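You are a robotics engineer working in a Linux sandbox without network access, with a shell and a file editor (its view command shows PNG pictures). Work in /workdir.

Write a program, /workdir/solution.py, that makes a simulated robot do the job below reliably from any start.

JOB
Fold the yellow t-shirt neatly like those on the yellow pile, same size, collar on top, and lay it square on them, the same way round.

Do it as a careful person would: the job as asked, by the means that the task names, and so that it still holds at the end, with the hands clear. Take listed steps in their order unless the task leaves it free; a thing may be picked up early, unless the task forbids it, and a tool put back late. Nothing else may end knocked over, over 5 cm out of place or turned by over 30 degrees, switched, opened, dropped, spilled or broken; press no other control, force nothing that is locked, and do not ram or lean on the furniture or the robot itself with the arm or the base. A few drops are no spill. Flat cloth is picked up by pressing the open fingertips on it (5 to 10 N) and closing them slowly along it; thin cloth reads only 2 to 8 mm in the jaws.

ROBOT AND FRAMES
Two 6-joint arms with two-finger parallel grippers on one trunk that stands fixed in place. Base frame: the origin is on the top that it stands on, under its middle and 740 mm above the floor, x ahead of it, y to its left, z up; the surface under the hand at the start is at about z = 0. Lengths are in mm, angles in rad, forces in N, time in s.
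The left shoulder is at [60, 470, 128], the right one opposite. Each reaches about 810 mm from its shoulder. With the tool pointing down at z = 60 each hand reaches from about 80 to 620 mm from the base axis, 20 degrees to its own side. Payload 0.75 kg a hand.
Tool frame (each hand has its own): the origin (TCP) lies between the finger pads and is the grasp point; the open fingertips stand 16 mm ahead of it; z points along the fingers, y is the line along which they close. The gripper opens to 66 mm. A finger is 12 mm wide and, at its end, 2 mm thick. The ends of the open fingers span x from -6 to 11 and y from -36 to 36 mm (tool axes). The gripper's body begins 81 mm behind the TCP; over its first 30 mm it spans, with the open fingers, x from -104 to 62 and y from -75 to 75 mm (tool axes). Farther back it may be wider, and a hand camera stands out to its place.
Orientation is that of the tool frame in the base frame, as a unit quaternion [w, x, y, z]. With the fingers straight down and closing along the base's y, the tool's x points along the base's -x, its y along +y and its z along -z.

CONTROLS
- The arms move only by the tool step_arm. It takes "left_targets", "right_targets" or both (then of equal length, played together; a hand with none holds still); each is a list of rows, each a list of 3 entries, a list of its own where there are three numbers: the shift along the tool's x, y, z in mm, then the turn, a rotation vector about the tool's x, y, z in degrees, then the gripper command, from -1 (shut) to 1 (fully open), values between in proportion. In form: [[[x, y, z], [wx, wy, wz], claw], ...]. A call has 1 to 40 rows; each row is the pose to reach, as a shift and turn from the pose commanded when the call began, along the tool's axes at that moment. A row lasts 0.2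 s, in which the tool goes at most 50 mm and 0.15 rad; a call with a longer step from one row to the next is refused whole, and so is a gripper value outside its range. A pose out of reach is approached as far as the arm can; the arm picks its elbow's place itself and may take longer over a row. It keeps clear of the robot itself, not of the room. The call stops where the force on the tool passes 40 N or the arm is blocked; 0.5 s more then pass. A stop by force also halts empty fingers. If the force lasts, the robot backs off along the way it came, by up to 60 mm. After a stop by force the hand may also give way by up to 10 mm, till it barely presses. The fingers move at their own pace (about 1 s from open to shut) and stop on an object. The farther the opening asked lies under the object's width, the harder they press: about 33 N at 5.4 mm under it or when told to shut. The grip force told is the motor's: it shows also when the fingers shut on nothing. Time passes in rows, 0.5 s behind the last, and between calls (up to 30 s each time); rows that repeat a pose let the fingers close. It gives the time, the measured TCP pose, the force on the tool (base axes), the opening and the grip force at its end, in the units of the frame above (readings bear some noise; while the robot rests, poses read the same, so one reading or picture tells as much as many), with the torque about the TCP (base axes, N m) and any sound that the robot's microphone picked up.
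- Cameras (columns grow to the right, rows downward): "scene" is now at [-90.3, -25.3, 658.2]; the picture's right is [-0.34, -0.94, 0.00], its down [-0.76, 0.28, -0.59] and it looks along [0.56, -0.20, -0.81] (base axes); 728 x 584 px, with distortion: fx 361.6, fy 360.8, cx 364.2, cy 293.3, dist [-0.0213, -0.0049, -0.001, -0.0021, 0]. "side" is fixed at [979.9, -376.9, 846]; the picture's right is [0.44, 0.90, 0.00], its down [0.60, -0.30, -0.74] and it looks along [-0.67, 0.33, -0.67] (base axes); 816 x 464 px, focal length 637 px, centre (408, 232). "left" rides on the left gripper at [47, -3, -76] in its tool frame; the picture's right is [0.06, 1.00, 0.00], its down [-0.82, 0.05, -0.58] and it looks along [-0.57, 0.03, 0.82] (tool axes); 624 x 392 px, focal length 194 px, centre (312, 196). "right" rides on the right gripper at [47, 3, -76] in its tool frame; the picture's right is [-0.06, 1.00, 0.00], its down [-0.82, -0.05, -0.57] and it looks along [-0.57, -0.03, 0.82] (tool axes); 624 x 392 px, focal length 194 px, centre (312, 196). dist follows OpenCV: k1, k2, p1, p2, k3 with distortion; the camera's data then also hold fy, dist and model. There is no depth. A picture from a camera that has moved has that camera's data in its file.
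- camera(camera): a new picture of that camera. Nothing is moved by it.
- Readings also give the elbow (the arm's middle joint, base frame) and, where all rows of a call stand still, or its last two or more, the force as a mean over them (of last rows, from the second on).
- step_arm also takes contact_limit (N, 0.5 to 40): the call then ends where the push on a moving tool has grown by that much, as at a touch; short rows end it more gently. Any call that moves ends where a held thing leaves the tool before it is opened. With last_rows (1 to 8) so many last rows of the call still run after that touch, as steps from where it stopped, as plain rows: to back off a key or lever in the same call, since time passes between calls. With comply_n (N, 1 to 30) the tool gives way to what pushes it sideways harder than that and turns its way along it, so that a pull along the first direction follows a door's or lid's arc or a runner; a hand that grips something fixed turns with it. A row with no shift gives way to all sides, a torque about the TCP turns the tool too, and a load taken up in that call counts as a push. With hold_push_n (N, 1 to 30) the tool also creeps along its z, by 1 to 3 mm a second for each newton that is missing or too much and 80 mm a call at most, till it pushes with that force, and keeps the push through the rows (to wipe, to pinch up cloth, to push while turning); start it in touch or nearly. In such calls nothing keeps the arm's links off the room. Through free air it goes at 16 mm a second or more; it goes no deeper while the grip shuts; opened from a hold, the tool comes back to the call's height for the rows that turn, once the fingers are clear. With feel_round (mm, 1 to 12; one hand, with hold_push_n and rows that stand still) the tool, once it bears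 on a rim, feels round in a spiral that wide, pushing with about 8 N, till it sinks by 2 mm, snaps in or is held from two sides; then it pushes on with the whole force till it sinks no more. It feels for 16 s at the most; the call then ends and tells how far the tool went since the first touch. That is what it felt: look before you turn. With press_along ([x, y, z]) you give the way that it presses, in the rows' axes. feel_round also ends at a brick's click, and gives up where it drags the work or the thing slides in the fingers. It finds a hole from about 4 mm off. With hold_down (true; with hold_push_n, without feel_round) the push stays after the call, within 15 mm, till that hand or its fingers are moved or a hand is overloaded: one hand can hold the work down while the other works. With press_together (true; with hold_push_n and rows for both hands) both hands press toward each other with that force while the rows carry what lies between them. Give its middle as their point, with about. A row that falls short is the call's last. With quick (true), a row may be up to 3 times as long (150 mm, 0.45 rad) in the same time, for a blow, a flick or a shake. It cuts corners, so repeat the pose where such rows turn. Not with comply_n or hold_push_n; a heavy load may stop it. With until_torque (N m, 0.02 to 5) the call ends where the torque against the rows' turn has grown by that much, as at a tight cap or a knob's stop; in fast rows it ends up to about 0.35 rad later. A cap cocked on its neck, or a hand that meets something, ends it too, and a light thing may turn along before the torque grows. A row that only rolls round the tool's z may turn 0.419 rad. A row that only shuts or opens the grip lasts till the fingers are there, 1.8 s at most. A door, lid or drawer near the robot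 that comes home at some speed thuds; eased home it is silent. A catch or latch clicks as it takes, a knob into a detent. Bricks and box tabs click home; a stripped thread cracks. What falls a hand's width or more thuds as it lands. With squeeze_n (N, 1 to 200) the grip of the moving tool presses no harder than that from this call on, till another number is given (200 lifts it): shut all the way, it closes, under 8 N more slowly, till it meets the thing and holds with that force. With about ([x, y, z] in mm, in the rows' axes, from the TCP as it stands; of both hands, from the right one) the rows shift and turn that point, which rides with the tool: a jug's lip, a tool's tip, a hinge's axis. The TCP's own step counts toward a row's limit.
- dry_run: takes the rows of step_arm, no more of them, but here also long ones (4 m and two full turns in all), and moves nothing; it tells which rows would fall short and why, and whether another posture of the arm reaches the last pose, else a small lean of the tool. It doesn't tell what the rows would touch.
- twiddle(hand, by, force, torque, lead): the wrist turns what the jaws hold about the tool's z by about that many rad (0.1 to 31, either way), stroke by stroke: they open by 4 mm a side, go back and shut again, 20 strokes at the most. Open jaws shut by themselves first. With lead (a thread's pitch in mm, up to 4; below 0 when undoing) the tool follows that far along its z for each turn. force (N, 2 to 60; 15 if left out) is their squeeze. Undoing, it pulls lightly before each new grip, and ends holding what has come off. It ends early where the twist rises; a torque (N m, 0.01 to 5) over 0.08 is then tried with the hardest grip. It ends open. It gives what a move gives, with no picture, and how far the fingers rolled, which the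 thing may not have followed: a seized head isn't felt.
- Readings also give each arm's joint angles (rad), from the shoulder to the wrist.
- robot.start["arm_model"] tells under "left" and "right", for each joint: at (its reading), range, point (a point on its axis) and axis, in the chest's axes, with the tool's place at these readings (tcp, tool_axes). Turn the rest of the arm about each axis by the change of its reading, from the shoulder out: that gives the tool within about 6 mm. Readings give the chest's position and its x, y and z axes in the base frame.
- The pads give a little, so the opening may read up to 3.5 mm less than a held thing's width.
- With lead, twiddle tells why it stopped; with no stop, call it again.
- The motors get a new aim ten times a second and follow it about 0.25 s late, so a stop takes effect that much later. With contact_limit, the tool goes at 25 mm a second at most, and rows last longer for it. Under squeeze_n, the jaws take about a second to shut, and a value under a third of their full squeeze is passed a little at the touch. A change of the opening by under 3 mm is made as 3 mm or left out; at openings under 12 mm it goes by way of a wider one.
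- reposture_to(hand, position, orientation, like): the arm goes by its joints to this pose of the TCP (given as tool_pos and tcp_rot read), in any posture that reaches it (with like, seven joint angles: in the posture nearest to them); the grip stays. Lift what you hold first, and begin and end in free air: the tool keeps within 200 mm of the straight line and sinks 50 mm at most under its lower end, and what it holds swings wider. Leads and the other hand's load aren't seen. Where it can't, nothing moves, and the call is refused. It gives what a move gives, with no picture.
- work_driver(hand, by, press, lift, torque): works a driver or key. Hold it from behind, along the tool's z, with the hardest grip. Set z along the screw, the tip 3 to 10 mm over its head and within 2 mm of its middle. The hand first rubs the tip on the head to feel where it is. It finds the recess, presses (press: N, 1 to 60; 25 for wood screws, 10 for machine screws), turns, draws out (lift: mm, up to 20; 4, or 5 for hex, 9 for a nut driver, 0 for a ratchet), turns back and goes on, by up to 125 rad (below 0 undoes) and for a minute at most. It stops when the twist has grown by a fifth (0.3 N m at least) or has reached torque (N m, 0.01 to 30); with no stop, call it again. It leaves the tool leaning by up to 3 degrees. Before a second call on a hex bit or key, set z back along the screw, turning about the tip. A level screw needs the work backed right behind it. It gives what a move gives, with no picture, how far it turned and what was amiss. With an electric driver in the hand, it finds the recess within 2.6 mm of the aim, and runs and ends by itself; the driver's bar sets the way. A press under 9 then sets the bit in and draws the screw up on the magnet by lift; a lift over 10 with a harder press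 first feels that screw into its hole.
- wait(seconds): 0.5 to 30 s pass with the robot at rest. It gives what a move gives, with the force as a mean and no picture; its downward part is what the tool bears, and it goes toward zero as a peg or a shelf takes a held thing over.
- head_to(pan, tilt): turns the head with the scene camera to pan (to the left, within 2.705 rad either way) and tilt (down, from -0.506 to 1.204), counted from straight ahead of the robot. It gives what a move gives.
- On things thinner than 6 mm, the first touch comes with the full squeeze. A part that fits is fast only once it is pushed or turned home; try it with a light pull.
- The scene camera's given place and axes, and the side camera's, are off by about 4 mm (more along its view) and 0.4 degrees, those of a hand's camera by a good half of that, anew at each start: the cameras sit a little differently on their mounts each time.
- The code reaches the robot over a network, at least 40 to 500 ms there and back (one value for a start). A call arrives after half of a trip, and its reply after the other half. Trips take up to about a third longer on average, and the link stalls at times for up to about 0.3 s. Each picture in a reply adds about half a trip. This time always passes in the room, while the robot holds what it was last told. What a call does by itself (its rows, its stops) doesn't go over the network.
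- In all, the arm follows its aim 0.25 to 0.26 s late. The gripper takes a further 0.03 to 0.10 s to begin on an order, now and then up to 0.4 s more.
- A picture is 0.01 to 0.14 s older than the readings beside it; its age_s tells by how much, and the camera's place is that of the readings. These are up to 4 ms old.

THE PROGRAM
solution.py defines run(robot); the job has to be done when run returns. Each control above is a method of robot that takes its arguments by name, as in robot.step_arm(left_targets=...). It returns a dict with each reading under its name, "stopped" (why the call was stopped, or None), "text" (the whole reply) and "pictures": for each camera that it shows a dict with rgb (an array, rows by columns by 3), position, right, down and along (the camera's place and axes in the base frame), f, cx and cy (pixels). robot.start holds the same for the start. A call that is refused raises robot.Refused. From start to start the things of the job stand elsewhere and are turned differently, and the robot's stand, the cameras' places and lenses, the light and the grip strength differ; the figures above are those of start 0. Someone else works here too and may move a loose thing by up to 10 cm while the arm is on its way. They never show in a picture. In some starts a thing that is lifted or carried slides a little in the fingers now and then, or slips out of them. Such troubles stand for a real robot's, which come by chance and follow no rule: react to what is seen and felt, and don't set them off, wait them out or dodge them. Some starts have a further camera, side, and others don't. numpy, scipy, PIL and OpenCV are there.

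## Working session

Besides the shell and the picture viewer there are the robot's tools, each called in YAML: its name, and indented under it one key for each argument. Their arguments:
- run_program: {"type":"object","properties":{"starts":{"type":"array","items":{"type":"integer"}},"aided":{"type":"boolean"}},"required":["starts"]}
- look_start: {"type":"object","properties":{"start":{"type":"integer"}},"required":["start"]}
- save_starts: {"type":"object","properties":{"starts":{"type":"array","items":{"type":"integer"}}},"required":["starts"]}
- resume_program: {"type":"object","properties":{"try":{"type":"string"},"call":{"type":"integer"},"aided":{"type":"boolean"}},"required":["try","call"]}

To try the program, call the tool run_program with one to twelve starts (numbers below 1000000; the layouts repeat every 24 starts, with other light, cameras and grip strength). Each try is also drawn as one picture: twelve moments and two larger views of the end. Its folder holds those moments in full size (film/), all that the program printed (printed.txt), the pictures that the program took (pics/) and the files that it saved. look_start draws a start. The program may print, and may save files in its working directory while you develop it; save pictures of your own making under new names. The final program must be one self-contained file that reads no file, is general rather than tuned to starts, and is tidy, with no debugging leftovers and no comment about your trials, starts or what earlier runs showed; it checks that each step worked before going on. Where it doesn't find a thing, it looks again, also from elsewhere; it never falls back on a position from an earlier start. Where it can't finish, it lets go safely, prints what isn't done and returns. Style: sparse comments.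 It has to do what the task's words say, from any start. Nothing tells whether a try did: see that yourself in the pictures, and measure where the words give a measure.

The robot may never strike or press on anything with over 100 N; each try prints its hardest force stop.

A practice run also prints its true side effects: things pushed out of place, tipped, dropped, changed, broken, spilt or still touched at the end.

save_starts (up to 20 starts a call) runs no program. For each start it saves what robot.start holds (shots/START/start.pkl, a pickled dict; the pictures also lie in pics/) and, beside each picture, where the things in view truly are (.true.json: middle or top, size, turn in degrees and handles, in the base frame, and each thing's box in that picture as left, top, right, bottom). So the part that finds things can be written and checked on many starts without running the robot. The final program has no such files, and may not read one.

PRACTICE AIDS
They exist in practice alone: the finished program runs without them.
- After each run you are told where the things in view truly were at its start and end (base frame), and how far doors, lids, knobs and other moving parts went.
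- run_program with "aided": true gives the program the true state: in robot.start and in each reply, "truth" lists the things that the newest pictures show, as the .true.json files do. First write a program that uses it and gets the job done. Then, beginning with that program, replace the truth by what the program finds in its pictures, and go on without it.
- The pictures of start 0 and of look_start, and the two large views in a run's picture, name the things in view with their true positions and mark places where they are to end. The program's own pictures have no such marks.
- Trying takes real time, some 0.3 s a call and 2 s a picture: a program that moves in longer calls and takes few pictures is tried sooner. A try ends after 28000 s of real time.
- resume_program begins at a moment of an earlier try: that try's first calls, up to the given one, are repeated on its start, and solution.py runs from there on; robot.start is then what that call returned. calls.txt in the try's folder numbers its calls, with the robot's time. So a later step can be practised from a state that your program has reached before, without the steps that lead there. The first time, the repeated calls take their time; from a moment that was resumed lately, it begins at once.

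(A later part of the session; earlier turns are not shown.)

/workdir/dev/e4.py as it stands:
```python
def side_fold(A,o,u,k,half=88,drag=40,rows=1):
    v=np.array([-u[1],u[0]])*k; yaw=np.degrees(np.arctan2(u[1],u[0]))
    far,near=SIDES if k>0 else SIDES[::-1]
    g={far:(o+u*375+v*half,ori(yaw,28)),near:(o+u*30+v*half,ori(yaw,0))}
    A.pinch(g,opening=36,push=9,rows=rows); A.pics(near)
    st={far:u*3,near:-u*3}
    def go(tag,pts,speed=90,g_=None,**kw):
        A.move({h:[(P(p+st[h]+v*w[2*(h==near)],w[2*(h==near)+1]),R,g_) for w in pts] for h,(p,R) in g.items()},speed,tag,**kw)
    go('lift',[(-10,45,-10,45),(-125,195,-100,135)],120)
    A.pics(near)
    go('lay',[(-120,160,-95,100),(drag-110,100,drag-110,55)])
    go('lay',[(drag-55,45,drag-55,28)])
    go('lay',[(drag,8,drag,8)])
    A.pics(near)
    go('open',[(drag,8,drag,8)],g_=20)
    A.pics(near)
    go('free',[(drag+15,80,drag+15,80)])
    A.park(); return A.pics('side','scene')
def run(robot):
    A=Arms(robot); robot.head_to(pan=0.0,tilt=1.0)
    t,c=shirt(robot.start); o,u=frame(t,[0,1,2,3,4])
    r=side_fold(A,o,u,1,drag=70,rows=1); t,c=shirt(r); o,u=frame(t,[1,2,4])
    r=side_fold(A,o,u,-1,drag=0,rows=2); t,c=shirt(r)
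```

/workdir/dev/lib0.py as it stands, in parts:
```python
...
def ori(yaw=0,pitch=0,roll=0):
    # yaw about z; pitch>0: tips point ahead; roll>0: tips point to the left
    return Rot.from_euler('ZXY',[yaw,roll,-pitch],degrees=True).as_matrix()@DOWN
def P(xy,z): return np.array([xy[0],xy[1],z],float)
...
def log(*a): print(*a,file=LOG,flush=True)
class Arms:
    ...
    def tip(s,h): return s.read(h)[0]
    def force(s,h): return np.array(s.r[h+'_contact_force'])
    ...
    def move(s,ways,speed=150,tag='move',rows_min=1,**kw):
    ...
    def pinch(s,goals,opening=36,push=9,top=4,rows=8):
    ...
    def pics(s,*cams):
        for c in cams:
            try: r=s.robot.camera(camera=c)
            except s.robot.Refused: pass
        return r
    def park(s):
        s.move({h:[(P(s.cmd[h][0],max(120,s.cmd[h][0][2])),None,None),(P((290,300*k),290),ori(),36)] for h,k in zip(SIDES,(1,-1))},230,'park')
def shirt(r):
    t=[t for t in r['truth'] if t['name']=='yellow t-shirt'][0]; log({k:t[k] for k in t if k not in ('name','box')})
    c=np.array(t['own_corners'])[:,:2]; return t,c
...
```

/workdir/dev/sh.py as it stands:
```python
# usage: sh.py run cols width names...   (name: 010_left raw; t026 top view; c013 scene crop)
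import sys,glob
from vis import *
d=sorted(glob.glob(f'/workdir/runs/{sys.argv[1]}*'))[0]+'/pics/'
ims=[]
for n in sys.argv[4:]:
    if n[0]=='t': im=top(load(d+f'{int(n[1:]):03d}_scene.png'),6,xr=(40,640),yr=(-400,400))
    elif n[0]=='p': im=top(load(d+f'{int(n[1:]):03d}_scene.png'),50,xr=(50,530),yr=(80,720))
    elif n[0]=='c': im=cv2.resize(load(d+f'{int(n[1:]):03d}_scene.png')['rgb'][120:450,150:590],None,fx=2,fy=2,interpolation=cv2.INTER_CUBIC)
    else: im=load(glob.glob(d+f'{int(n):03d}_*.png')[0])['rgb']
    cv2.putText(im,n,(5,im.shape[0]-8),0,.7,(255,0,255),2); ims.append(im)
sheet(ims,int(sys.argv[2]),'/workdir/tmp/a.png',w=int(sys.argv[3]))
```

View /workdir/tmp/a.png

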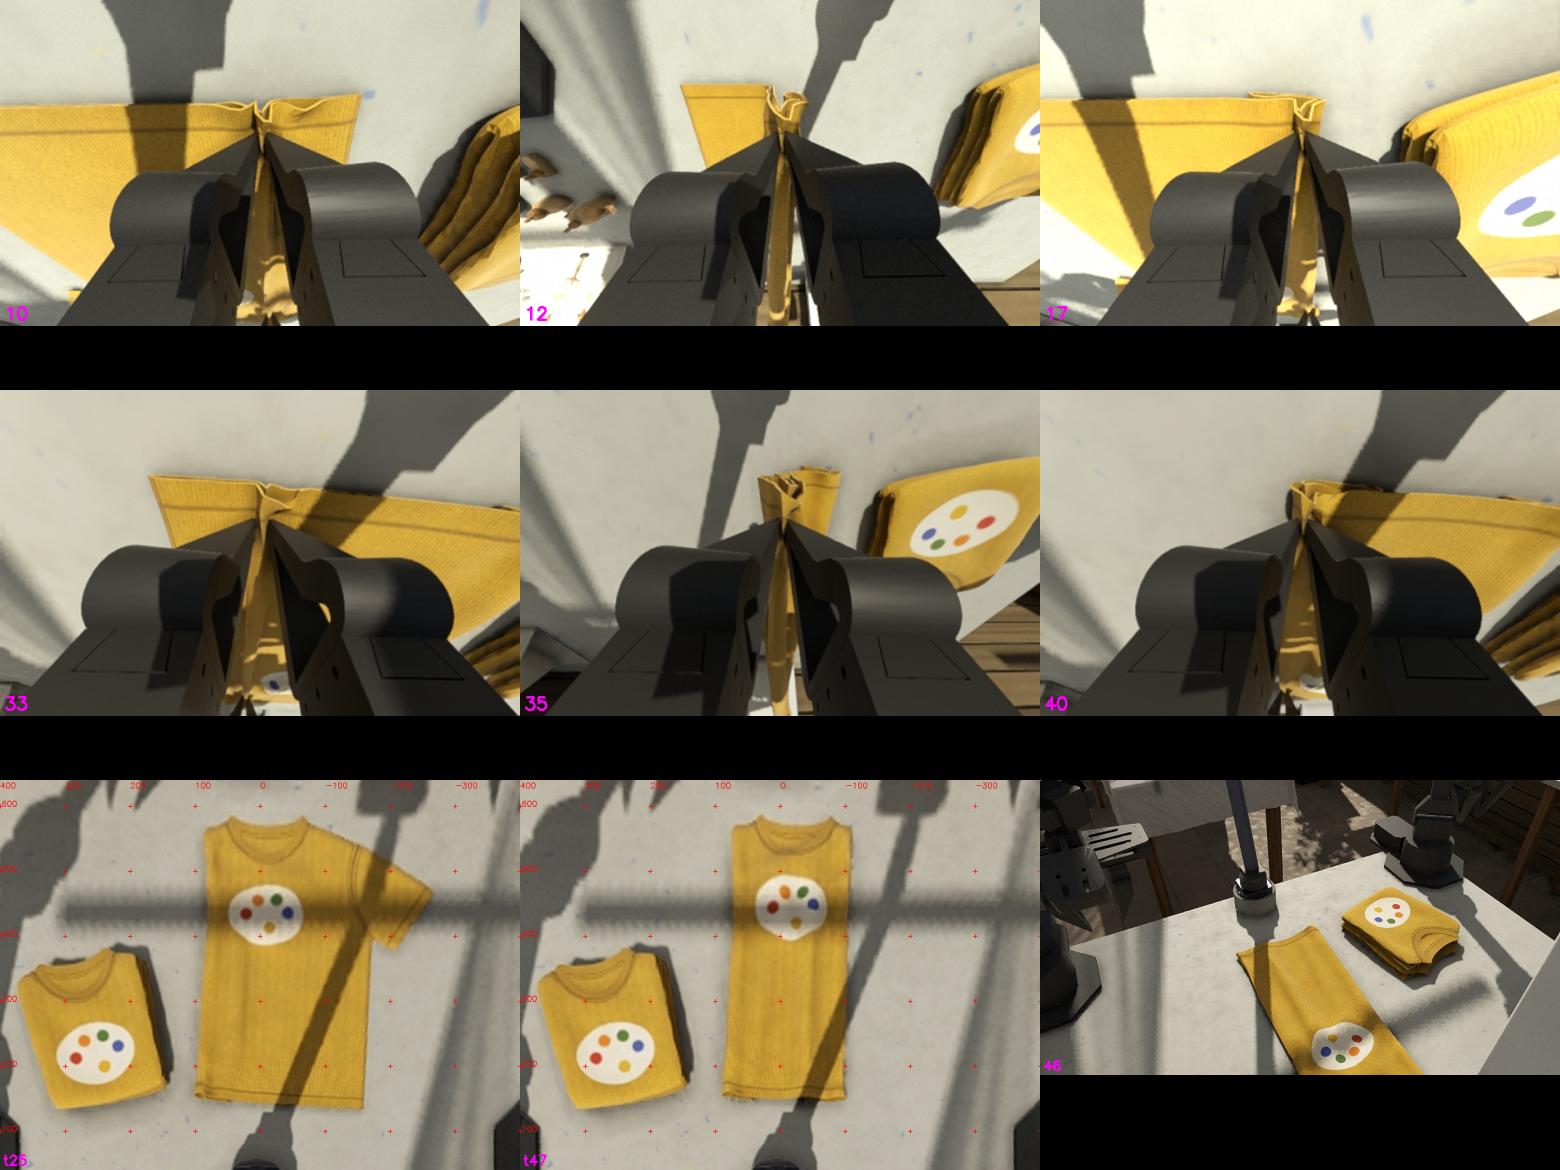

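```bash
cd /workdir
cat > dev/e5.py <<'EOF'
def unit(a): a=np.radians(a); return np.array([np.cos(a),np.sin(a)])
def mid_fold(A,m,yaw):
    u=unit(yaw); v=unit(yaw+90)
    g={'left':(m+v*66,ori(yaw+90,-20)),'right':(m-v*66,ori(yaw-90,-20))}
    A.move({h:[(P(p+v*90*k,170),R,56)] for (h,(p,R)),k in zip(g.items(),(1,-1))},200,'pre')
    A.pinch(g,opening=56,push=14,rows=3,top=10); A.pics('left','side')
    st={'left':v*2,'right':-v*2}
    def go(tag,pts,speed=90,g_=None,**kw):
        A.move({h:[(P(p+st[h]+u*w[0],w[1]),R,g_) for w in pts] for h,(p,R) in g.items()},speed,tag,**kw)
    go('lift',[(0,45),(40,150)],110)
    A.pics('side')
    go('lift',[(90,260)],110)
    A.pics('side','scene')
    go('lay',[(70,215),(-100,75),(-175,18)],110)
    A.pics('side')
    go('open',[(-175,18)],g_=30)
    go('free',[(-185,90)])
    A.move({h:[(P(p+v*140*k-u*100,200),R,56)] for (h,(p,R)),k in zip(g.items(),(1,-1))},200,'post')
    A.park(); return A.pics('side','scene')
def run(robot):
    A=Arms(robot)
    r=mid_fold(A,np.array([358,-12.]),-2); t,c=shirt(r)
EOF
cat dev/lib0.py dev/e5.py > solution.py; tail -3 runs/006*/calls.txt; cat > dev/lg.sh <<'EOF'
d=$(ls -d /workdir/runs/$1* | head -1); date; ls $d/pics/*.png | xargs -n1 basename | sed 's/.png//' | xargs; cat $d/log.txt | cut -c1-200 | grep -v "${2:-^press\|^{\|^park\|^trim}" | sed 's/ e \[[^]]*\]//; s/  */ /g'
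EOF
```

```text
36 59.9 s step_arm
37 60.0 s camera
38 60.3 s camera
```

resume_program:
  try: "006_start1"
  call: 36
  aided: true

```text
start 1: the program ran to its end; ended at 96 s after 22 calls; force stops 0; side effects: none; picture: runs/007_start1/film.png
truly, at the start (base frame, mm): yellow t-shirt middle [373.0, -88.0, 2.0], its own corners (two of the hem, then the upper outer ends) [[146.0, 84.0, 2.0], [137.0, -248.0, 2.0], [481.0, -343.0, 3.0], [494.0, 161.0, 3.0]], the middle of its top edge [576.0, -93.0, 2.0], 100% lying open; folded yellow t-shirt middle [249.0, 242.0, 31.0], turned -76.0 degrees; folded yellow t-shirt middle [263.0, 243.0, 10.0], turned -79.0 degrees; wooden chest middle [324.0, -455.0, 39.0], turned -90.0 degrees; wooden foot middle [239.0, -510.0, 17.0], turned -90.0 degrees
truly, at the end (base frame, mm): yellow t-shirt middle [261.0, -16.0, 14.0], its own corners (two of the hem, then the upper outer ends) [[355.0, 43.0, 4.0], [354.0, -88.0, 7.0], [318.0, -12.0, 10.0], [305.0, -31.0, 6.0]], the middle of its top edge [372.0, -29.0, 2.0], 29% lying open; folded yellow t-shirt middle [249.0, 242.0, 31.0], turned -76.0 degrees; folded yellow t-shirt middle [263.0, 243.0, 10.0], turned -79.0 degrees; wooden chest middle [324.0, -455.0, 39.0], turned -90.0 degrees; wooden foot middle [239.0, -510.0, 17.0], turned -90.0 degrees; wooden pelvis middle [325.0, -560.0, 27.0], turned -90.0 degrees; wooden foot middle [239.0, -570.0, 17.0], turned -90.0 degrees
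```

```bash
bash /workdir/dev/lg.sh 007 '^{\|^park'
```

```text
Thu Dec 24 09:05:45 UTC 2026
057_left 058_side 060_side 063_side 064_scene 066_side 073_side 074_scene
pre l t63.0 w357 cmd [363. 144. 170.] tip [364. 145.8 185.9] F [ 2. -0.3 6.4] op 56.0 0.1 
pre r t63.0 w357 cmd [ 353. -168. 170.] tip [ 349.8 -170.3 181.9] F [ 1.5 -0.7 4.7] op 56.0 0.2 
 T [[149, 35, 2], [148, -46, 2], [496, -20, 5], [490, -81, 1], [574, -33, 2]] 24.0
appr l t64.9 w360 cmd [360. 54. 24.] tip [363.8 51.1 42.6] F [ 2.6 -2.5 5.1] op 56.0 0.0 
appr r t64.9 w360 cmd [356. -78. 24.] tip [355.9 -76.7 40.3] F [1.9 1.1 4.2] op 56.0 0.1 
 T [[149, 35, 2], [148, -46, 2], [496, -20, 5], [490, -81, 1], [574, -33, 2]] 24.0
trim l t66.0 w363 cmd [357. 57. -1.] tip [361.9 52.4 18. ] F [ 3.1 -3. 5.3] op 56.0 0.1 
trim r t66.0 w363 cmd [356. -79. 2.] tip [355.4 -77.6 17.8] F [1.3 1.5 5.3] op 56.0 0.0 
press l t67.2 w372 cmd [357. 57. -19.] tip [362.7 49.8 5.3] F [ 2.4 -1.5 11.5] op 56.2 0.2 
press r t67.2 w372 cmd [356. -79. -16.] tip [356.9 -75.5 3.4] F [ 0.7 1.5 10.9] op 55.8 0.0 
press l t68.1 w380 cmd [357. 57. -25.] tip [363.1 48.3 5.1] F [ 1.6 -0.4 16.3] op 56.2 0.6 
press r t68.1 w380 cmd [356. -79. -22.] tip [358. -73.7 3.3] F [-3.4 -1.6 17.5] op 55.8 0.1 
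press l t69.0 w388 cmd [357. 57. -27.] tip [363.4 47.7 5. ] F [ 0. 2.9 19.2] op 56.2 0.1 
shut l t75.8 w463 cmd [357. 57. -27.] tip [363.9 46.5 4.7] F [-5.2 5.7 16.1] op 7.0 14.4 
shut r t75.8 w463 cmd [356. -79. -22.] tip [360.4 -73. 3.3] F [-3.6 -2.7 12.8] op 6.8 19.5 
 T [[177, 36, 2], [175, -50, 2], [476, -18, 5], [472, -80, 1], [553, -28, 2]] 34.0
lift l t79.0 w499 cmd [400. 55. 150.] tip [396.9 53.1 150.1] F [-7.1 6.3 -7.7] op 6.8 14.6 
lift r t79.0 w499 cmd [396. -81. 150.] tip [391.1 -82.3 145.5] F [-1.4 -0.5 -6.1] op 6.8 19.1 
 T [[309, 36, 2], [302, -51, 2], [386, -1, 23], [362, -32, 15], [495, -28, 2]] 173.0
lift l t81.1 w515 cmd [450. 53. 260.] tip [449.6 50.7 252.3] F [-2.8 1.5 -7.1] op 6.8 14.5 
lift r t81.1 w515 cmd [446. -83. 260.] tip [437.6 -83.8 267.1] F [-16.1 -13.1 -11.2] op 6.8 19.2 
 T [[444, 20, 66], [436, -80, 72], [459, -23, 125], [438, -54, 127], [471, -45, 70]] 287.0
lay l t86.3 w556 cmd [185. 62. 18.] tip [190.9 60.7 22.3] F [ 4. -6.7 0.2] op 6.8 14.8 
lay r t86.3 w556 cmd [181. -74. 18.] tip [181. -73.2 26.7] F [2.3 3.2 4.2] op 6.8 19.6 
 T [[354, 43, 5], [353, -87, 8], [318, -12, 10], [305, -30, 7], [371, -28, 2]] 46.0
open l t88.0 w569 cmd [185. 62. 18.] tip [191.1 61. 22.2] F [-0.5 0. -0.6] op 29.8 0.0 
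open r t88.0 w569 cmd [181. -74. 18.] tip [180.5 -73.5 26.3] F [1.3 2.8 3.1] op 29.6 0.1 
 T [[355, 43, 4], [354, -88, 7], [318, -12, 10], [305, -31, 6], [372, -29, 2]] 44.0
free l t89.7 w580 cmd [175. 62. 90.] tip [175.9 64.7 81.1] F [ 0.1 0.9 -9.2] op 29.8 0.0 
free r t89.7 w580 cmd [171. -74. 90.] tip [168.2 -78.2 84. ] F [ 1.1 -0.3 -7.7] op 29.6 0.0 
 T [[355, 43, 4], [354, -88, 7], [318, -12, 10], [305, -31, 6], [372, -29, 2]] 38.0
post l t91.3 w582 cmd [265. 197. 200.] tip [262.4 195.3 197.1] F [-0.5 -0.8 -8.7] op 55.6 0.2 
post r t91.3 w582 cmd [ 251. -214. 200.] tip [ 246.4 -215.3 196.4] F [-0.4 1.4 -7.5] op 56.2 0.0 
 T [[355, 43, 4], [354, -88, 7], [318, -12, 10], [305, -31, 6], [372, -29, 2]] 38.0
 T [[355, 43, 4], [354, -88, 7], [318, -12, 10], [305, -31, 6], [372, -29, 2]] 38.0
```

```bash
cd /workdir/dev && python3 sh.py 007 3 600 58 60 63 c64 73 t74
```

```text
(no output)
```

View /workdir/tmp/a.png

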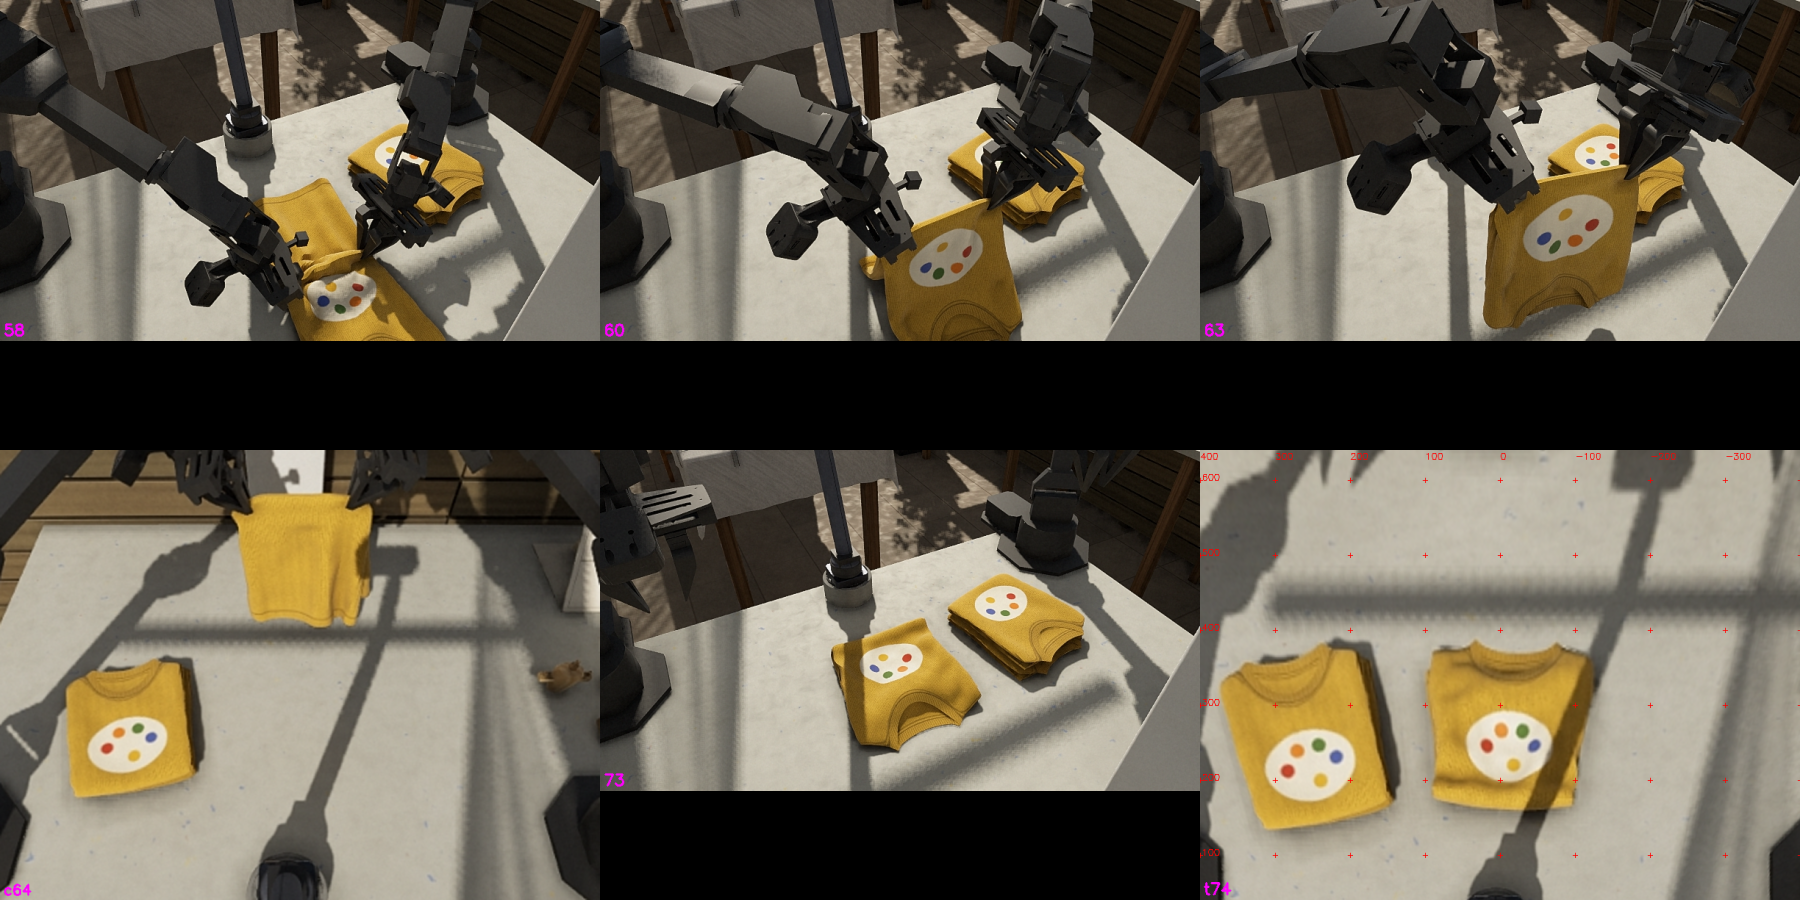

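```bash
cd /workdir && cat >> dev/lib0.py <<'EOF'
def unit(a): a=np.radians(a); return np.array([np.cos(a),np.sin(a)])
EOF
cat > dev/e6.py <<'EOF'
def run(robot):
    A=Arms(robot)
    m=np.array([356,-12.]); yaw=-2; u=unit(yaw); pc=np.array([249,242.]); py=14; pu=unit(py)
    R=ori(yaw-90,15); R2=ori(py-90,15); R3=Rot.from_rotvec(P(unit(py-90),0)*np.radians(30)).as_matrix()@R2
    A.move({'left':[(P(m,170),R,66)]},200,'pre')
    A.pinch({'left':(m,R)},opening=66,push=14,rows=3,top=8); A.pics('side')
    A.move({'left':[(P(m,45),R,None),(P(m+u*15,140),R,None)]},110,'lift'); A.pics('side')
    A.move({'left':[(P(m+u*30+[0,10],220),R,None),(P(m+u*30+[0,100],290),R,None),(P(pc+pu*125,300),R2,None)]},110,'lift'); A.pics('side','scene')
    A.move({'left':[(P(pc+pu*125,245),R2,None),(P(pc+pu*70,190),R2,None)]},110,'lay'); A.pics('side')
    A.move({'left':[(P(pc-pu*30,100),R3,None),(P(pc-pu*88,56),R3,None)]},110,'lay'); A.pics('side')
    A.move({'left':[(None,None,26)]},110,'open')
    A.move({'left':[(P(pc-pu*120,85),R3,None),(P(pc-pu*120,160),R3,None)]},110,'free')
    A.park(); shirt(A.pics('side','scene'))
EOF
cat dev/lib0.py dev/e6.py > solution.py
```

```text
(no output)
```

resume_program:
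  try: "006_start1"
  call: 36
  aided: true

```text
start 1: the program ran to its end; ended at 97 s after 22 calls; force stops 0; side effects: none; picture: runs/008_start1/film.png
truly, at the start (base frame, mm): yellow t-shirt middle [373.0, -88.0, 2.0], its own corners (two of the hem, then the upper outer ends) [[146.0, 84.0, 2.0], [137.0, -248.0, 2.0], [481.0, -343.0, 3.0], [494.0, 161.0, 3.0]], the middle of its top edge [576.0, -93.0, 2.0], 100% lying open; folded yellow t-shirt middle [249.0, 242.0, 31.0], turned -76.0 degrees; folded yellow t-shirt middle [263.0, 243.0, 10.0], turned -79.0 degrees; wooden chest middle [324.0, -455.0, 39.0], turned -90.0 degrees; wooden foot middle [239.0, -510.0, 17.0], turned -90.0 degrees
truly, at the end (base frame, mm): yellow t-shirt middle [283.0, 253.0, 59.0], its own corners (two of the hem, then the upper outer ends) [[285.0, 312.0, 45.0], [317.0, 225.0, 43.0], [384.0, 221.0, 1.0], [357.0, 332.0, 21.0]], the middle of its top edge [375.0, 243.0, 37.0], 27% lying open; folded yellow t-shirt middle [249.0, 242.0, 31.0], turned -76.0 degrees; folded yellow t-shirt middle [263.0, 243.0, 10.0], turned -79.0 degrees; wooden chest middle [324.0, -455.0, 39.0], turned -90.0 degrees; wooden foot middle [239.0, -510.0, 17.0], turned -90.0 degrees; wooden pelvis middle [325.0, -560.0, 27.0], turned -90.0 degrees; wooden foot middle [239.0, -570.0, 17.0], turned -90.0 degrees
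```

```bash
bash /workdir/dev/lg.sh 008; cd /workdir/dev; python3 sh.py 008 4 480 $(ls ../runs/008*/pics/*.png | xargs -n1 basename | sed 's/_side.png//; s/\(.*\)_scene.png/c\1/' | xargs | sed 's/c\([0-9]*\)$/t\1/')
```

```text
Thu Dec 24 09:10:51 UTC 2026
058_side 060_side 063_side 064_scene 066_side 069_side 074_side 075_scene
pre l t62.9 w6 cmd [356. -12. 170.] tip [353.3 -9.2 183.3] F [-14. 20.9 -9.9] op 66.0 0.1 
 T [[149, 35, 2], [148, -46, 2], [496, -20, 5], [490, -81, 1], [574, -33, 2]] 24.0
appr l t64.6 w9 cmd [356. -12. 22.] tip [356.4 -14. 41.9] F [ 0.7 -3.8 5.8] op 66.0 0.0 
 T [[149, 35, 2], [148, -46, 2], [496, -20, 5], [490, -81, 1], [574, -33, 2]] 24.0
shut l t75.7 w83 cmd [356. -10. -29.] tip [359. -22.4 4.8] F [-3.2 0.1 16.2] op 4.8 6.5 
 T [[172, 35, 2], [165, -41, 2], [493, -19, 5], [489, -81, 1], [567, -29, 2]] 32.0
lift l t78.5 w101 cmd [371. -13. 140.] tip [369.5 -12.8 139.2] F [-7.6 9.6 -7.8] op 4.0 5.5 
 T [[241, 57, 2], [192, -25, 2], [458, -4, 5], [458, -66, 1], [524, -30, 2]] 156.0
lift l t83.2 w125 cmd [370. 272. 300.] tip [369.7 270.9 300.6] F [12.8 -7.4 10.5] op 4.0 5.3 
 T [[313, 330, 88], [318, 235, 74], [383, 224, 38], [369, 329, 67], [384, 241, 86]] 316.0
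lay l t85.7 w142 cmd [317. 259. 190.] tip [318.4 258.2 192.9] F [12.1 -6.7 5.1] op 4.0 5.2 
 T [[313, 319, 43], [317, 225, 43], [382, 220, 1], [371, 322, 1], [385, 231, 15]] 209.0
lay l t88.8 w162 cmd [164. 221. 56.] tip [168.3 218.2 66.4] F [ 1.1 -0.6 6.1] op 4.0 5.8 
 T [[285, 312, 45], [317, 225, 43], [384, 221, 2], [355, 332, 21], [374, 242, 40]] 91.0
open l t91.1 w179 cmd [164. 221. 56.] tip [167.6 218.6 65.9] F [ 1.2 2.2 -1.2] op 26.0 0.1 
 T [[285, 312, 45], [317, 225, 43], [384, 221, 1], [357, 331, 21], [375, 243, 37]] 92.0
free l t93.0 w189 cmd [133. 213. 160.] tip [133.5 214.9 160.2] F [ 1.9 -2.3 -9.2] op 26.0 0.0 
 T [[285, 312, 45], [317, 225, 43], [384, 221, 1], [357, 332, 21], [375, 243, 37]] 92.0
 T [[285, 312, 45], [317, 225, 43], [384, 221, 1], [357, 332, 21], [375, 243, 37]] 92.0
```

View /workdir/tmp/a.png

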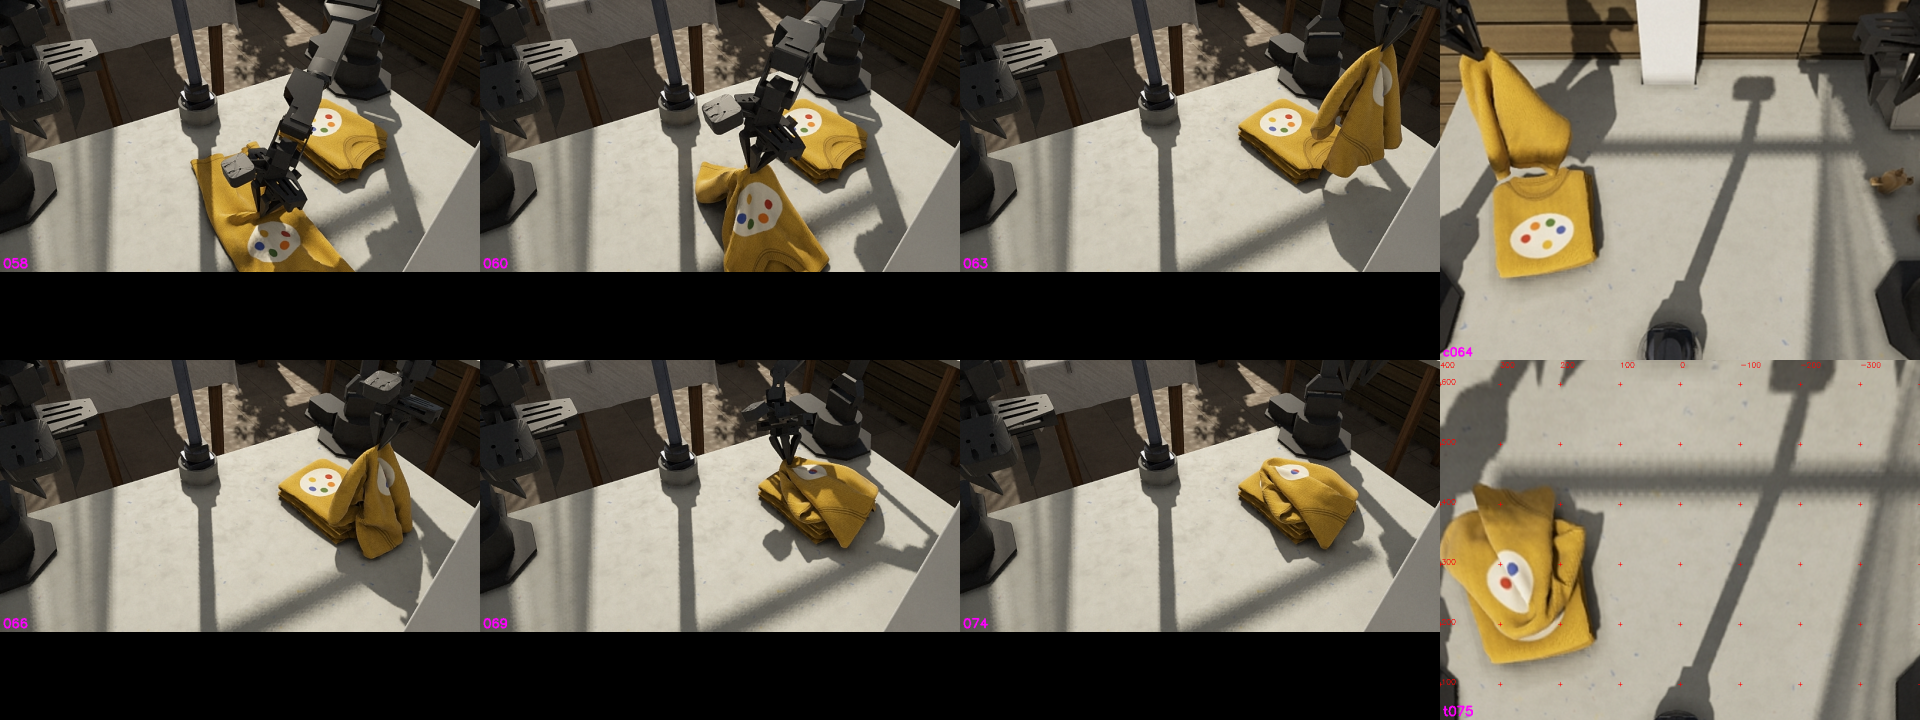

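```bash
cd /workdir
cat >> dev/lib0.py <<'EOF'
import cv2
from scipy import ndimage as ndi
def project(c,Q):
    Q=np.asarray(Q,float)-c['position']
    z=Q@c['along']; x=Q@c['right']/z; y=Q@c['down']/z
    k1,k2,p1,p2,k3=c['dist']; r=x*x+y*y; g=1+k1*r+k2*r*r+k3*r**3
    x,y=x*g+2*p1*x*y+p2*(r+2*x*x), y*g+p1*(r+2*y*y)+2*p2*x*y
    return np.stack([c['cx']+c['f']*x,c['cy']+c['fy']*y],-1)
def blob(r,near,z):
    c=r['pictures']['scene']; X,Y=np.meshgrid(np.arange(30,700,2.),np.arange(-420,760,2.),indexing='ij')
    uv=project(c,np.stack([X,Y,X*0+z],-1)).astype(np.float32)-.5
    hsv=cv2.cvtColor(cv2.remap(c['rgb'],uv[...,0],uv[...,1],1),cv2.COLOR_RGB2HSV)
    m=ndi.binary_opening(ndi.binary_fill_holes((hsv[...,0]>15)&(hsv[...,0]<30)&(hsv[...,1]>140)),iterations=2)
    L,n=ndi.label(m); k=L[int((near[0]-30)/2),int((near[1]+420)/2)]
    pts=np.stack([X[L==k],Y[L==k]],1); best=None
    for a in np.arange(-44,45,.5):
        q=pts@np.array([unit(a),unit(a+90)]).T; lo,hi=np.percentile(q,[2,98],axis=0); s=(hi-lo)/.96
        if best is None or s.prod()<best[0]: best=(s.prod(),a,((lo+hi)/2)@np.array([unit(a),unit(a+90)]),s)
    log('blob',best); return best[1:]
EOF
cat > dev/e7.py <<'EOF'
def mid_fold(A,m,yaw,w=48):
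    u=unit(yaw); v=unit(yaw+90)
    g={'left':(m+v*w,ori(yaw+90,-25)),'right':(m-v*w,ori(yaw-90,-25))}
    A.move({h:[(P(p+v*90*k,170),R,56)] for (h,(p,R)),k in zip(g.items(),(1,-1))},200,'pre')
    A.pinch({h:(p+v*4*k,R) for (h,(p,R)),k in zip(g.items(),(1,-1))},opening=56,push=14,rows=3,top=8)
    def go(tag,pts,speed=90,g_=None,**kw):
        A.move({h:[(P(p+u*w[0],w[1]),Rot.from_rotvec(P(-v,0)*np.radians(w[2])).as_matrix()@R,g_) for w in pts] for h,(p,R) in g.items()},speed,tag,**kw)
    go('lift',[(0,45,0),(40,130,0),(100,210,0)],130)
    A.pics('side','scene')
    go('lay',[(70,175,0),(-75,65,20),(-140,12,30)],130)
    go('open',[(-140,12,30)],g_=26)
    go('free',[(-175,40,30),(-175,100,20)])
    A.move({h:[(P(p+v*140*k-u*100,200),R,56)] for (h,(p,R)),k in zip(g.items(),(1,-1))},200,'post')
    A.park(); return A.pics('side','scene')
def run(robot):
    A=Arms(robot)
    r=mid_fold(A,np.array([355,-12.]),-2); t,c=shirt(r)
    yaw,c,s=blob(r,t['centre'],18); u=unit(yaw); v=unit(yaw+90)
    h='right'; R=ori(yaw,0,55); low=-R[:,1]*34*np.sign(R[2,1]); e=c-v*s[1]/2
    def at(d,z): return P(e+v*d,z)-low
    A.move({h:[(at(-50,90),R,66),(at(-25,20),R,66)]},200,'pre')
    A.move({h:[(A.cmd[h][0]+at(-25,8)-A.tip(h),R,66)]},100,'pre'); f0=A.force(h)[2]
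    for k in range(6):
        A.move({h:[(A.cmd[h][0]-[0,0,5],R,66)]},100,'down')
        if A.force(h)[2]-f0>2: break
    A.move({h:[(A.cmd[h][0]+P(v*80,2),R,66)]},50,'slide'); A.pics('side',h)
    A.move({h:[(A.cmd[h][0]+P(v*10,0),R,0)]},50,'shut',rows_min=6); A.pics('side',h)
    R0=ori(yaw,0,0); R1=ori(yaw,0,30)
    A.move({h:[(P(e+v*90,90),R1,0)]},90,'lift'); A.pics('side')
    A.move({h:[(P(e+v*120,200),R0,0)]},90,'lift'); A.pics('side','scene')
    A.move({h:[(P(e+v*100,140),R0,0),(P(e+v*10,60),R1,0),(P(e-v*50,22),R,0)]},110,'lay'); A.pics('side')
    A.move({h:[(P(e-v*50,26),R,40)]},90,'open',rows_min=5)
    A.move({h:[(P(e-v*120,26),R,40),(P(e-v*130,130),R,40)]},90,'free')
    A.park(); r=A.pics('side','scene'); blob(r,shirt(r)[0]['centre'],18)
EOF
cat dev/lib0.py dev/e7.py > solution.py
cat > dev/all.sh <<'EOF'
cd /workdir/dev; python3 sh.py $1 ${2:-4} ${3:-480} $(ls ../runs/$1*/pics/*.png | xargs -n1 basename | grep -v ^000 | sed 's/\(.*\)_scene.png/c\1/; s/_.*png//' | xargs | sed 's/c\([0-9]*\)$/t\1/')
EOF
```

```text
(no output)
```

resume_program:
  try: "006_start1"
  call: 36
  aided: true

```text
start 1: the program ran to its end; ended at 114 s after 40 calls; force stops 0; side effects: none; picture: runs/009_start1/film.png
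truly, at the start (base frame, mm): yellow t-shirt middle [373.0, -88.0, 2.0], its own corners (two of the hem, then the upper outer ends) [[146.0, 84.0, 2.0], [137.0, -248.0, 2.0], [481.0, -343.0, 3.0], [494.0, 161.0, 3.0]], the middle of its top edge [576.0, -93.0, 2.0], 100% lying open; folded yellow t-shirt middle [249.0, 242.0, 31.0], turned -76.0 degrees; folded yellow t-shirt middle [263.0, 243.0, 10.0], turned -79.0 degrees; wooden chest middle [324.0, -455.0, 39.0], turned -90.0 degrees; wooden foot middle [239.0, -510.0, 17.0], turned -90.0 degrees
truly, at the end (base frame, mm): yellow t-shirt middle [337.0, -111.0, 16.0], its own corners (two of the hem, then the upper outer ends) [[415.0, 2.0, 2.0], [399.0, -192.0, 5.0], [404.0, -112.0, 5.0], [400.0, -28.0, 5.0]], the middle of its top edge [452.0, -137.0, 2.0], 36% lying open; folded yellow t-shirt middle [249.0, 242.0, 31.0], turned -76.0 degrees; folded yellow t-shirt middle [263.0, 243.0, 10.0], turned -79.0 degrees; wooden chest middle [324.0, -455.0, 39.0], turned -90.0 degrees; wooden foot middle [239.0, -510.0, 17.0], turned -90.0 degrees; wooden pelvis middle [325.0, -560.0, 27.0], turned -90.0 degrees; wooden foot middle [239.0, -570.0, 17.0], turned -90.0 degrees
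STOP lay ['right hand out of reach, approached as far as the arm can: row 11 (row 11: joint 6 at its end (1 is at the shoulder); short by 5.0 mm and 0.017 rad)']
STOP open ['left hand out of reach, approached as far as the arm can: row 1 (row 1: joint 6 at its end (1 is at the shoulder); short by 8.0 mm and 0.017 rad)', 'right hand out of reach, approached as far as the arm can: row 1 (row 1: joint 6 at its end (1 is at the shoulder); short by 15.0 mm and 0.035 rad)']
STOP free ['left hand out of reach, approached as far as the arm can: row 1 (row 1: joint 6 at its end (1 is at the shoulder); short by 13.0 mm and 0.017 rad)', 'right hand out of reach, approached as far as the arm can: row 1 (row 1: joint 6 at its end (1 is at the shoulder); short by 16.0 mm and 0.035 rad)']
```

```bash
bash /workdir/dev/lg.sh 009 '^press\|^{\|^park\|^trim\|^p'; bash /workdir/dev/all.sh 009
```

```text
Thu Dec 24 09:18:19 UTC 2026
060_side 061_scene 069_side 070_scene 077_side 078_right 080_side 081_right 084_side 086_side 087_scene 089_side 094_side 095_scene
 T [[149, 35, 2], [148, -46, 2], [496, -20, 5], [490, -81, 1], [574, -33, 2]] 24.0
appr l t65.0 w9 cmd [357. 40. 22.] tip [360.4 37.6 40.4] F [ 2.7 -2.4 5. ] op 56.0 0.0 
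appr r t65.0 w9 cmd [353. -64. 22.] tip [353.7 -62.5 38.5] F [2.3 0.9 4.2] op 56.0 0.1 
 T [[149, 35, 2], [148, -46, 2], [496, -20, 5], [490, -81, 1], [574, -33, 2]] 24.0
shut l t72.0 w74 cmd [353. 42. -27.] tip [359.2 30.9 4.8] F [-2.7 2.2 13.5] op 6.0 29.4 
shut r t72.0 w74 cmd [353. -65. -28.] tip [355.9 -56.1 3.1] F [ 3.6 3.5 20.6] op 7.0 19.2 
 T [[176, 37, 2], [175, -49, 2], [481, -20, 5], [473, -82, 1], [557, -34, 2]] 27.0
lift l t75.1 w107 cmd [457. 32. 210.] tip [453.7 29.1 221.6] F [-22.6 18.6 -12.1] op 5.8 29.1 
lift r t75.1 w107 cmd [453. -63. 210.] tip [447.4 -61.9 219.2] F [-17.2 -12.7 -8.4] op 6.8 18.8 
 T [[439, 49, 37], [427, -75, 36], [453, -15, 70], [441, -34, 66], [478, -30, 21]] 244.0
lay l t78.5 w140 cmd [217. 41. 12.] tip [268.8 39.7 50.4] F [ 6.8 -12.9 -2.1] op 5.6 28.9 
lay r t78.5 w140 cmd [213. -55. 12.] tip [265.8 -59.1 54.3] F [ 4.9 10.1 -1.6] op 6.6 18.5 
 T [[421, 67, 6], [409, -88, 8], [412, -9, 12], [405, -27, 5], [461, -29, 2]] 73.0
 ['right hand out of reach, approached as far as the arm can: row 11 (row 11: joint 6 at its end (1 is at the shoulder); short by 5.0 mm and 0.017 rad)']
open l t79.9 w154 cmd [217. 41. 12.] tip [261.6 39. 47.4] F [ 4.2 -13.2 -3. ] op 5.8 16.9 
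open r t79.9 w154 cmd [213. -55. 12.] tip [264.8 -59. 53.3] F [ 4.1 6.7 -2.9] op 6.8 15.9 
 T [[418, 68, 6], [408, -88, 8], [410, -8, 12], [404, -27, 5], [459, -28, 2]] 72.0
 ['left hand out of reach, approached as far as the arm can: row 1 (row 1: joint 6 at its end (1 is at the shoulder); short by 8.0 mm and 0.017 rad)', 'right hand out of reach, approached as far as
free l t81.3 w164 cmd [182. 42. 100.] tip [258.9 39.5 45.7] F [ 5.7 -13.9 -3.7] op 25.8 0.0 
free r t81.3 w164 cmd [178. -54. 100.] tip [262.4 -58.7 53.1] F [ 4.8 9.8 -3.1] op 25.6 0.2 
 T [[419, 68, 6], [409, -87, 7], [411, -8, 12], [404, -27, 5], [459, -28, 2]] 57.0
 ['left hand out of reach, approached as far as the arm can: row 1 (row 1: joint 6 at its end (1 is at the shoulder); short by 13.0 mm and 0.017 rad)', 'right hand out of reach, approached as far a
 T [[419, 68, 6], [409, -87, 7], [411, -8, 12], [404, -27, 5], [459, -28, 2]] 48.0
 T [[419, 68, 6], [409, -87, 7], [411, -8, 12], [404, -27, 5], [459, -28, 2]] 48.0
blob (np.float64(44016.53871771581), np.float64(1.0), array([340.83228059, -10.48994853]), array([213.26286047, 206.39570632]))
 T [[419, 68, 6], [409, -87, 7], [411, -8, 12], [404, -27, 5], [459, -28, 2]] 48.0
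 T [[419, 68, 6], [409, -87, 7], [411, -8, 12], [404, -27, 5], [459, -28, 2]] 48.0
down r t91.4 w185 cmd [ 346. -121. 17.] tip [ 343.2 -117.4 28.7] F [-2.4 -1.8 5.9] op 65.6 0.0 
 T [[419, 68, 6], [409, -87, 7], [411, -8, 12], [404, -27, 5], [459, -28, 2]] 48.0
down r t92.2 w186 cmd [ 346. -121. 12.] tip [ 344.3 -116.8 25. ] F [-1. -2.4 6.5] op 65.4 0.0 
 T [[419, 68, 6], [409, -87, 7], [411, -8, 12], [404, -27, 5], [459, -28, 2]] 48.0
slide r t94.7 w197 cmd [345. -41. 14.] tip [342. -40.4 25.2] F [-7.6 -8.1 3.8] op 65.6 0.3 
 T [[419, 68, 6], [403, -85, 6], [411, -7, 11], [405, -26, 5], [459, -27, 2]] 46.0
shut r t97.0 w216 cmd [344. -31. 14.] tip [341.6 -30.3 23.9] F [-7.2 -8.5 2.6] op 8.4 27.1 
 T [[418, 69, 6], [397, -64, 16], [411, -3, 11], [405, -25, 4], [460, -24, 3]] 66.0
lift r t99.1 w237 cmd [341. -24. 90.] tip [337.7 -25.5 80. ] F [-0.5 -0.6 -6.8] op 8.2 27.5 
 T [[415, 57, 6], [387, -60, 80], [398, -4, 35], [395, -22, 43], [432, -32, 30]] 136.0
lift r t101.5 w262 cmd [341. 6. 200.] tip [338.9 2.2 206.3] F [ -9.1 -15.6 -8.4] op 8.0 26.9 
 T [[414, 16, 2], [386, -30, 220], [397, 6, 154], [391, 10, 53], [411, -33, 157]] 270.0
lay r t105.2 w290 cmd [ 344. -164. 22.] tip [ 344.3 -160.7 29.8] F [1.1 2.4 4.8] op 8.0 26.4 
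 T [[415, 2, 2], [399, -190, 18], [406, -112, 9], [400, -28, 5], [447, -139, 2]] 71.0
open r t108.3 w311 cmd [ 344. -164. 26.] tip [ 342.3 -161.6 29. ] F [ 6.2 3.3 -5.3] op 39.6 0.0 
 T [[415, 2, 2], [398, -191, 6], [404, -112, 5], [400, -28, 5], [450, -138, 2]] 60.0
free r t111.0 w331 cmd [ 345. -244. 130.] tip [ 340.4 -242.4 126.2] F [-0.1 2.7 -7.9] op 39.6 0.1 
 T [[415, 2, 2], [399, -192, 5], [404, -112, 5], [400, -28, 5], [452, -137, 2]] 53.0
 T [[415, 2, 2], [399, -192, 5], [404, -112, 5], [400, -28, 5], [452, -137, 2]] 53.0
blob (np.float64(51705.2970049777), np.float64(4.0), array([336.05981557, -93.58310933]), array([204.06972141, 253.37074333]))
```

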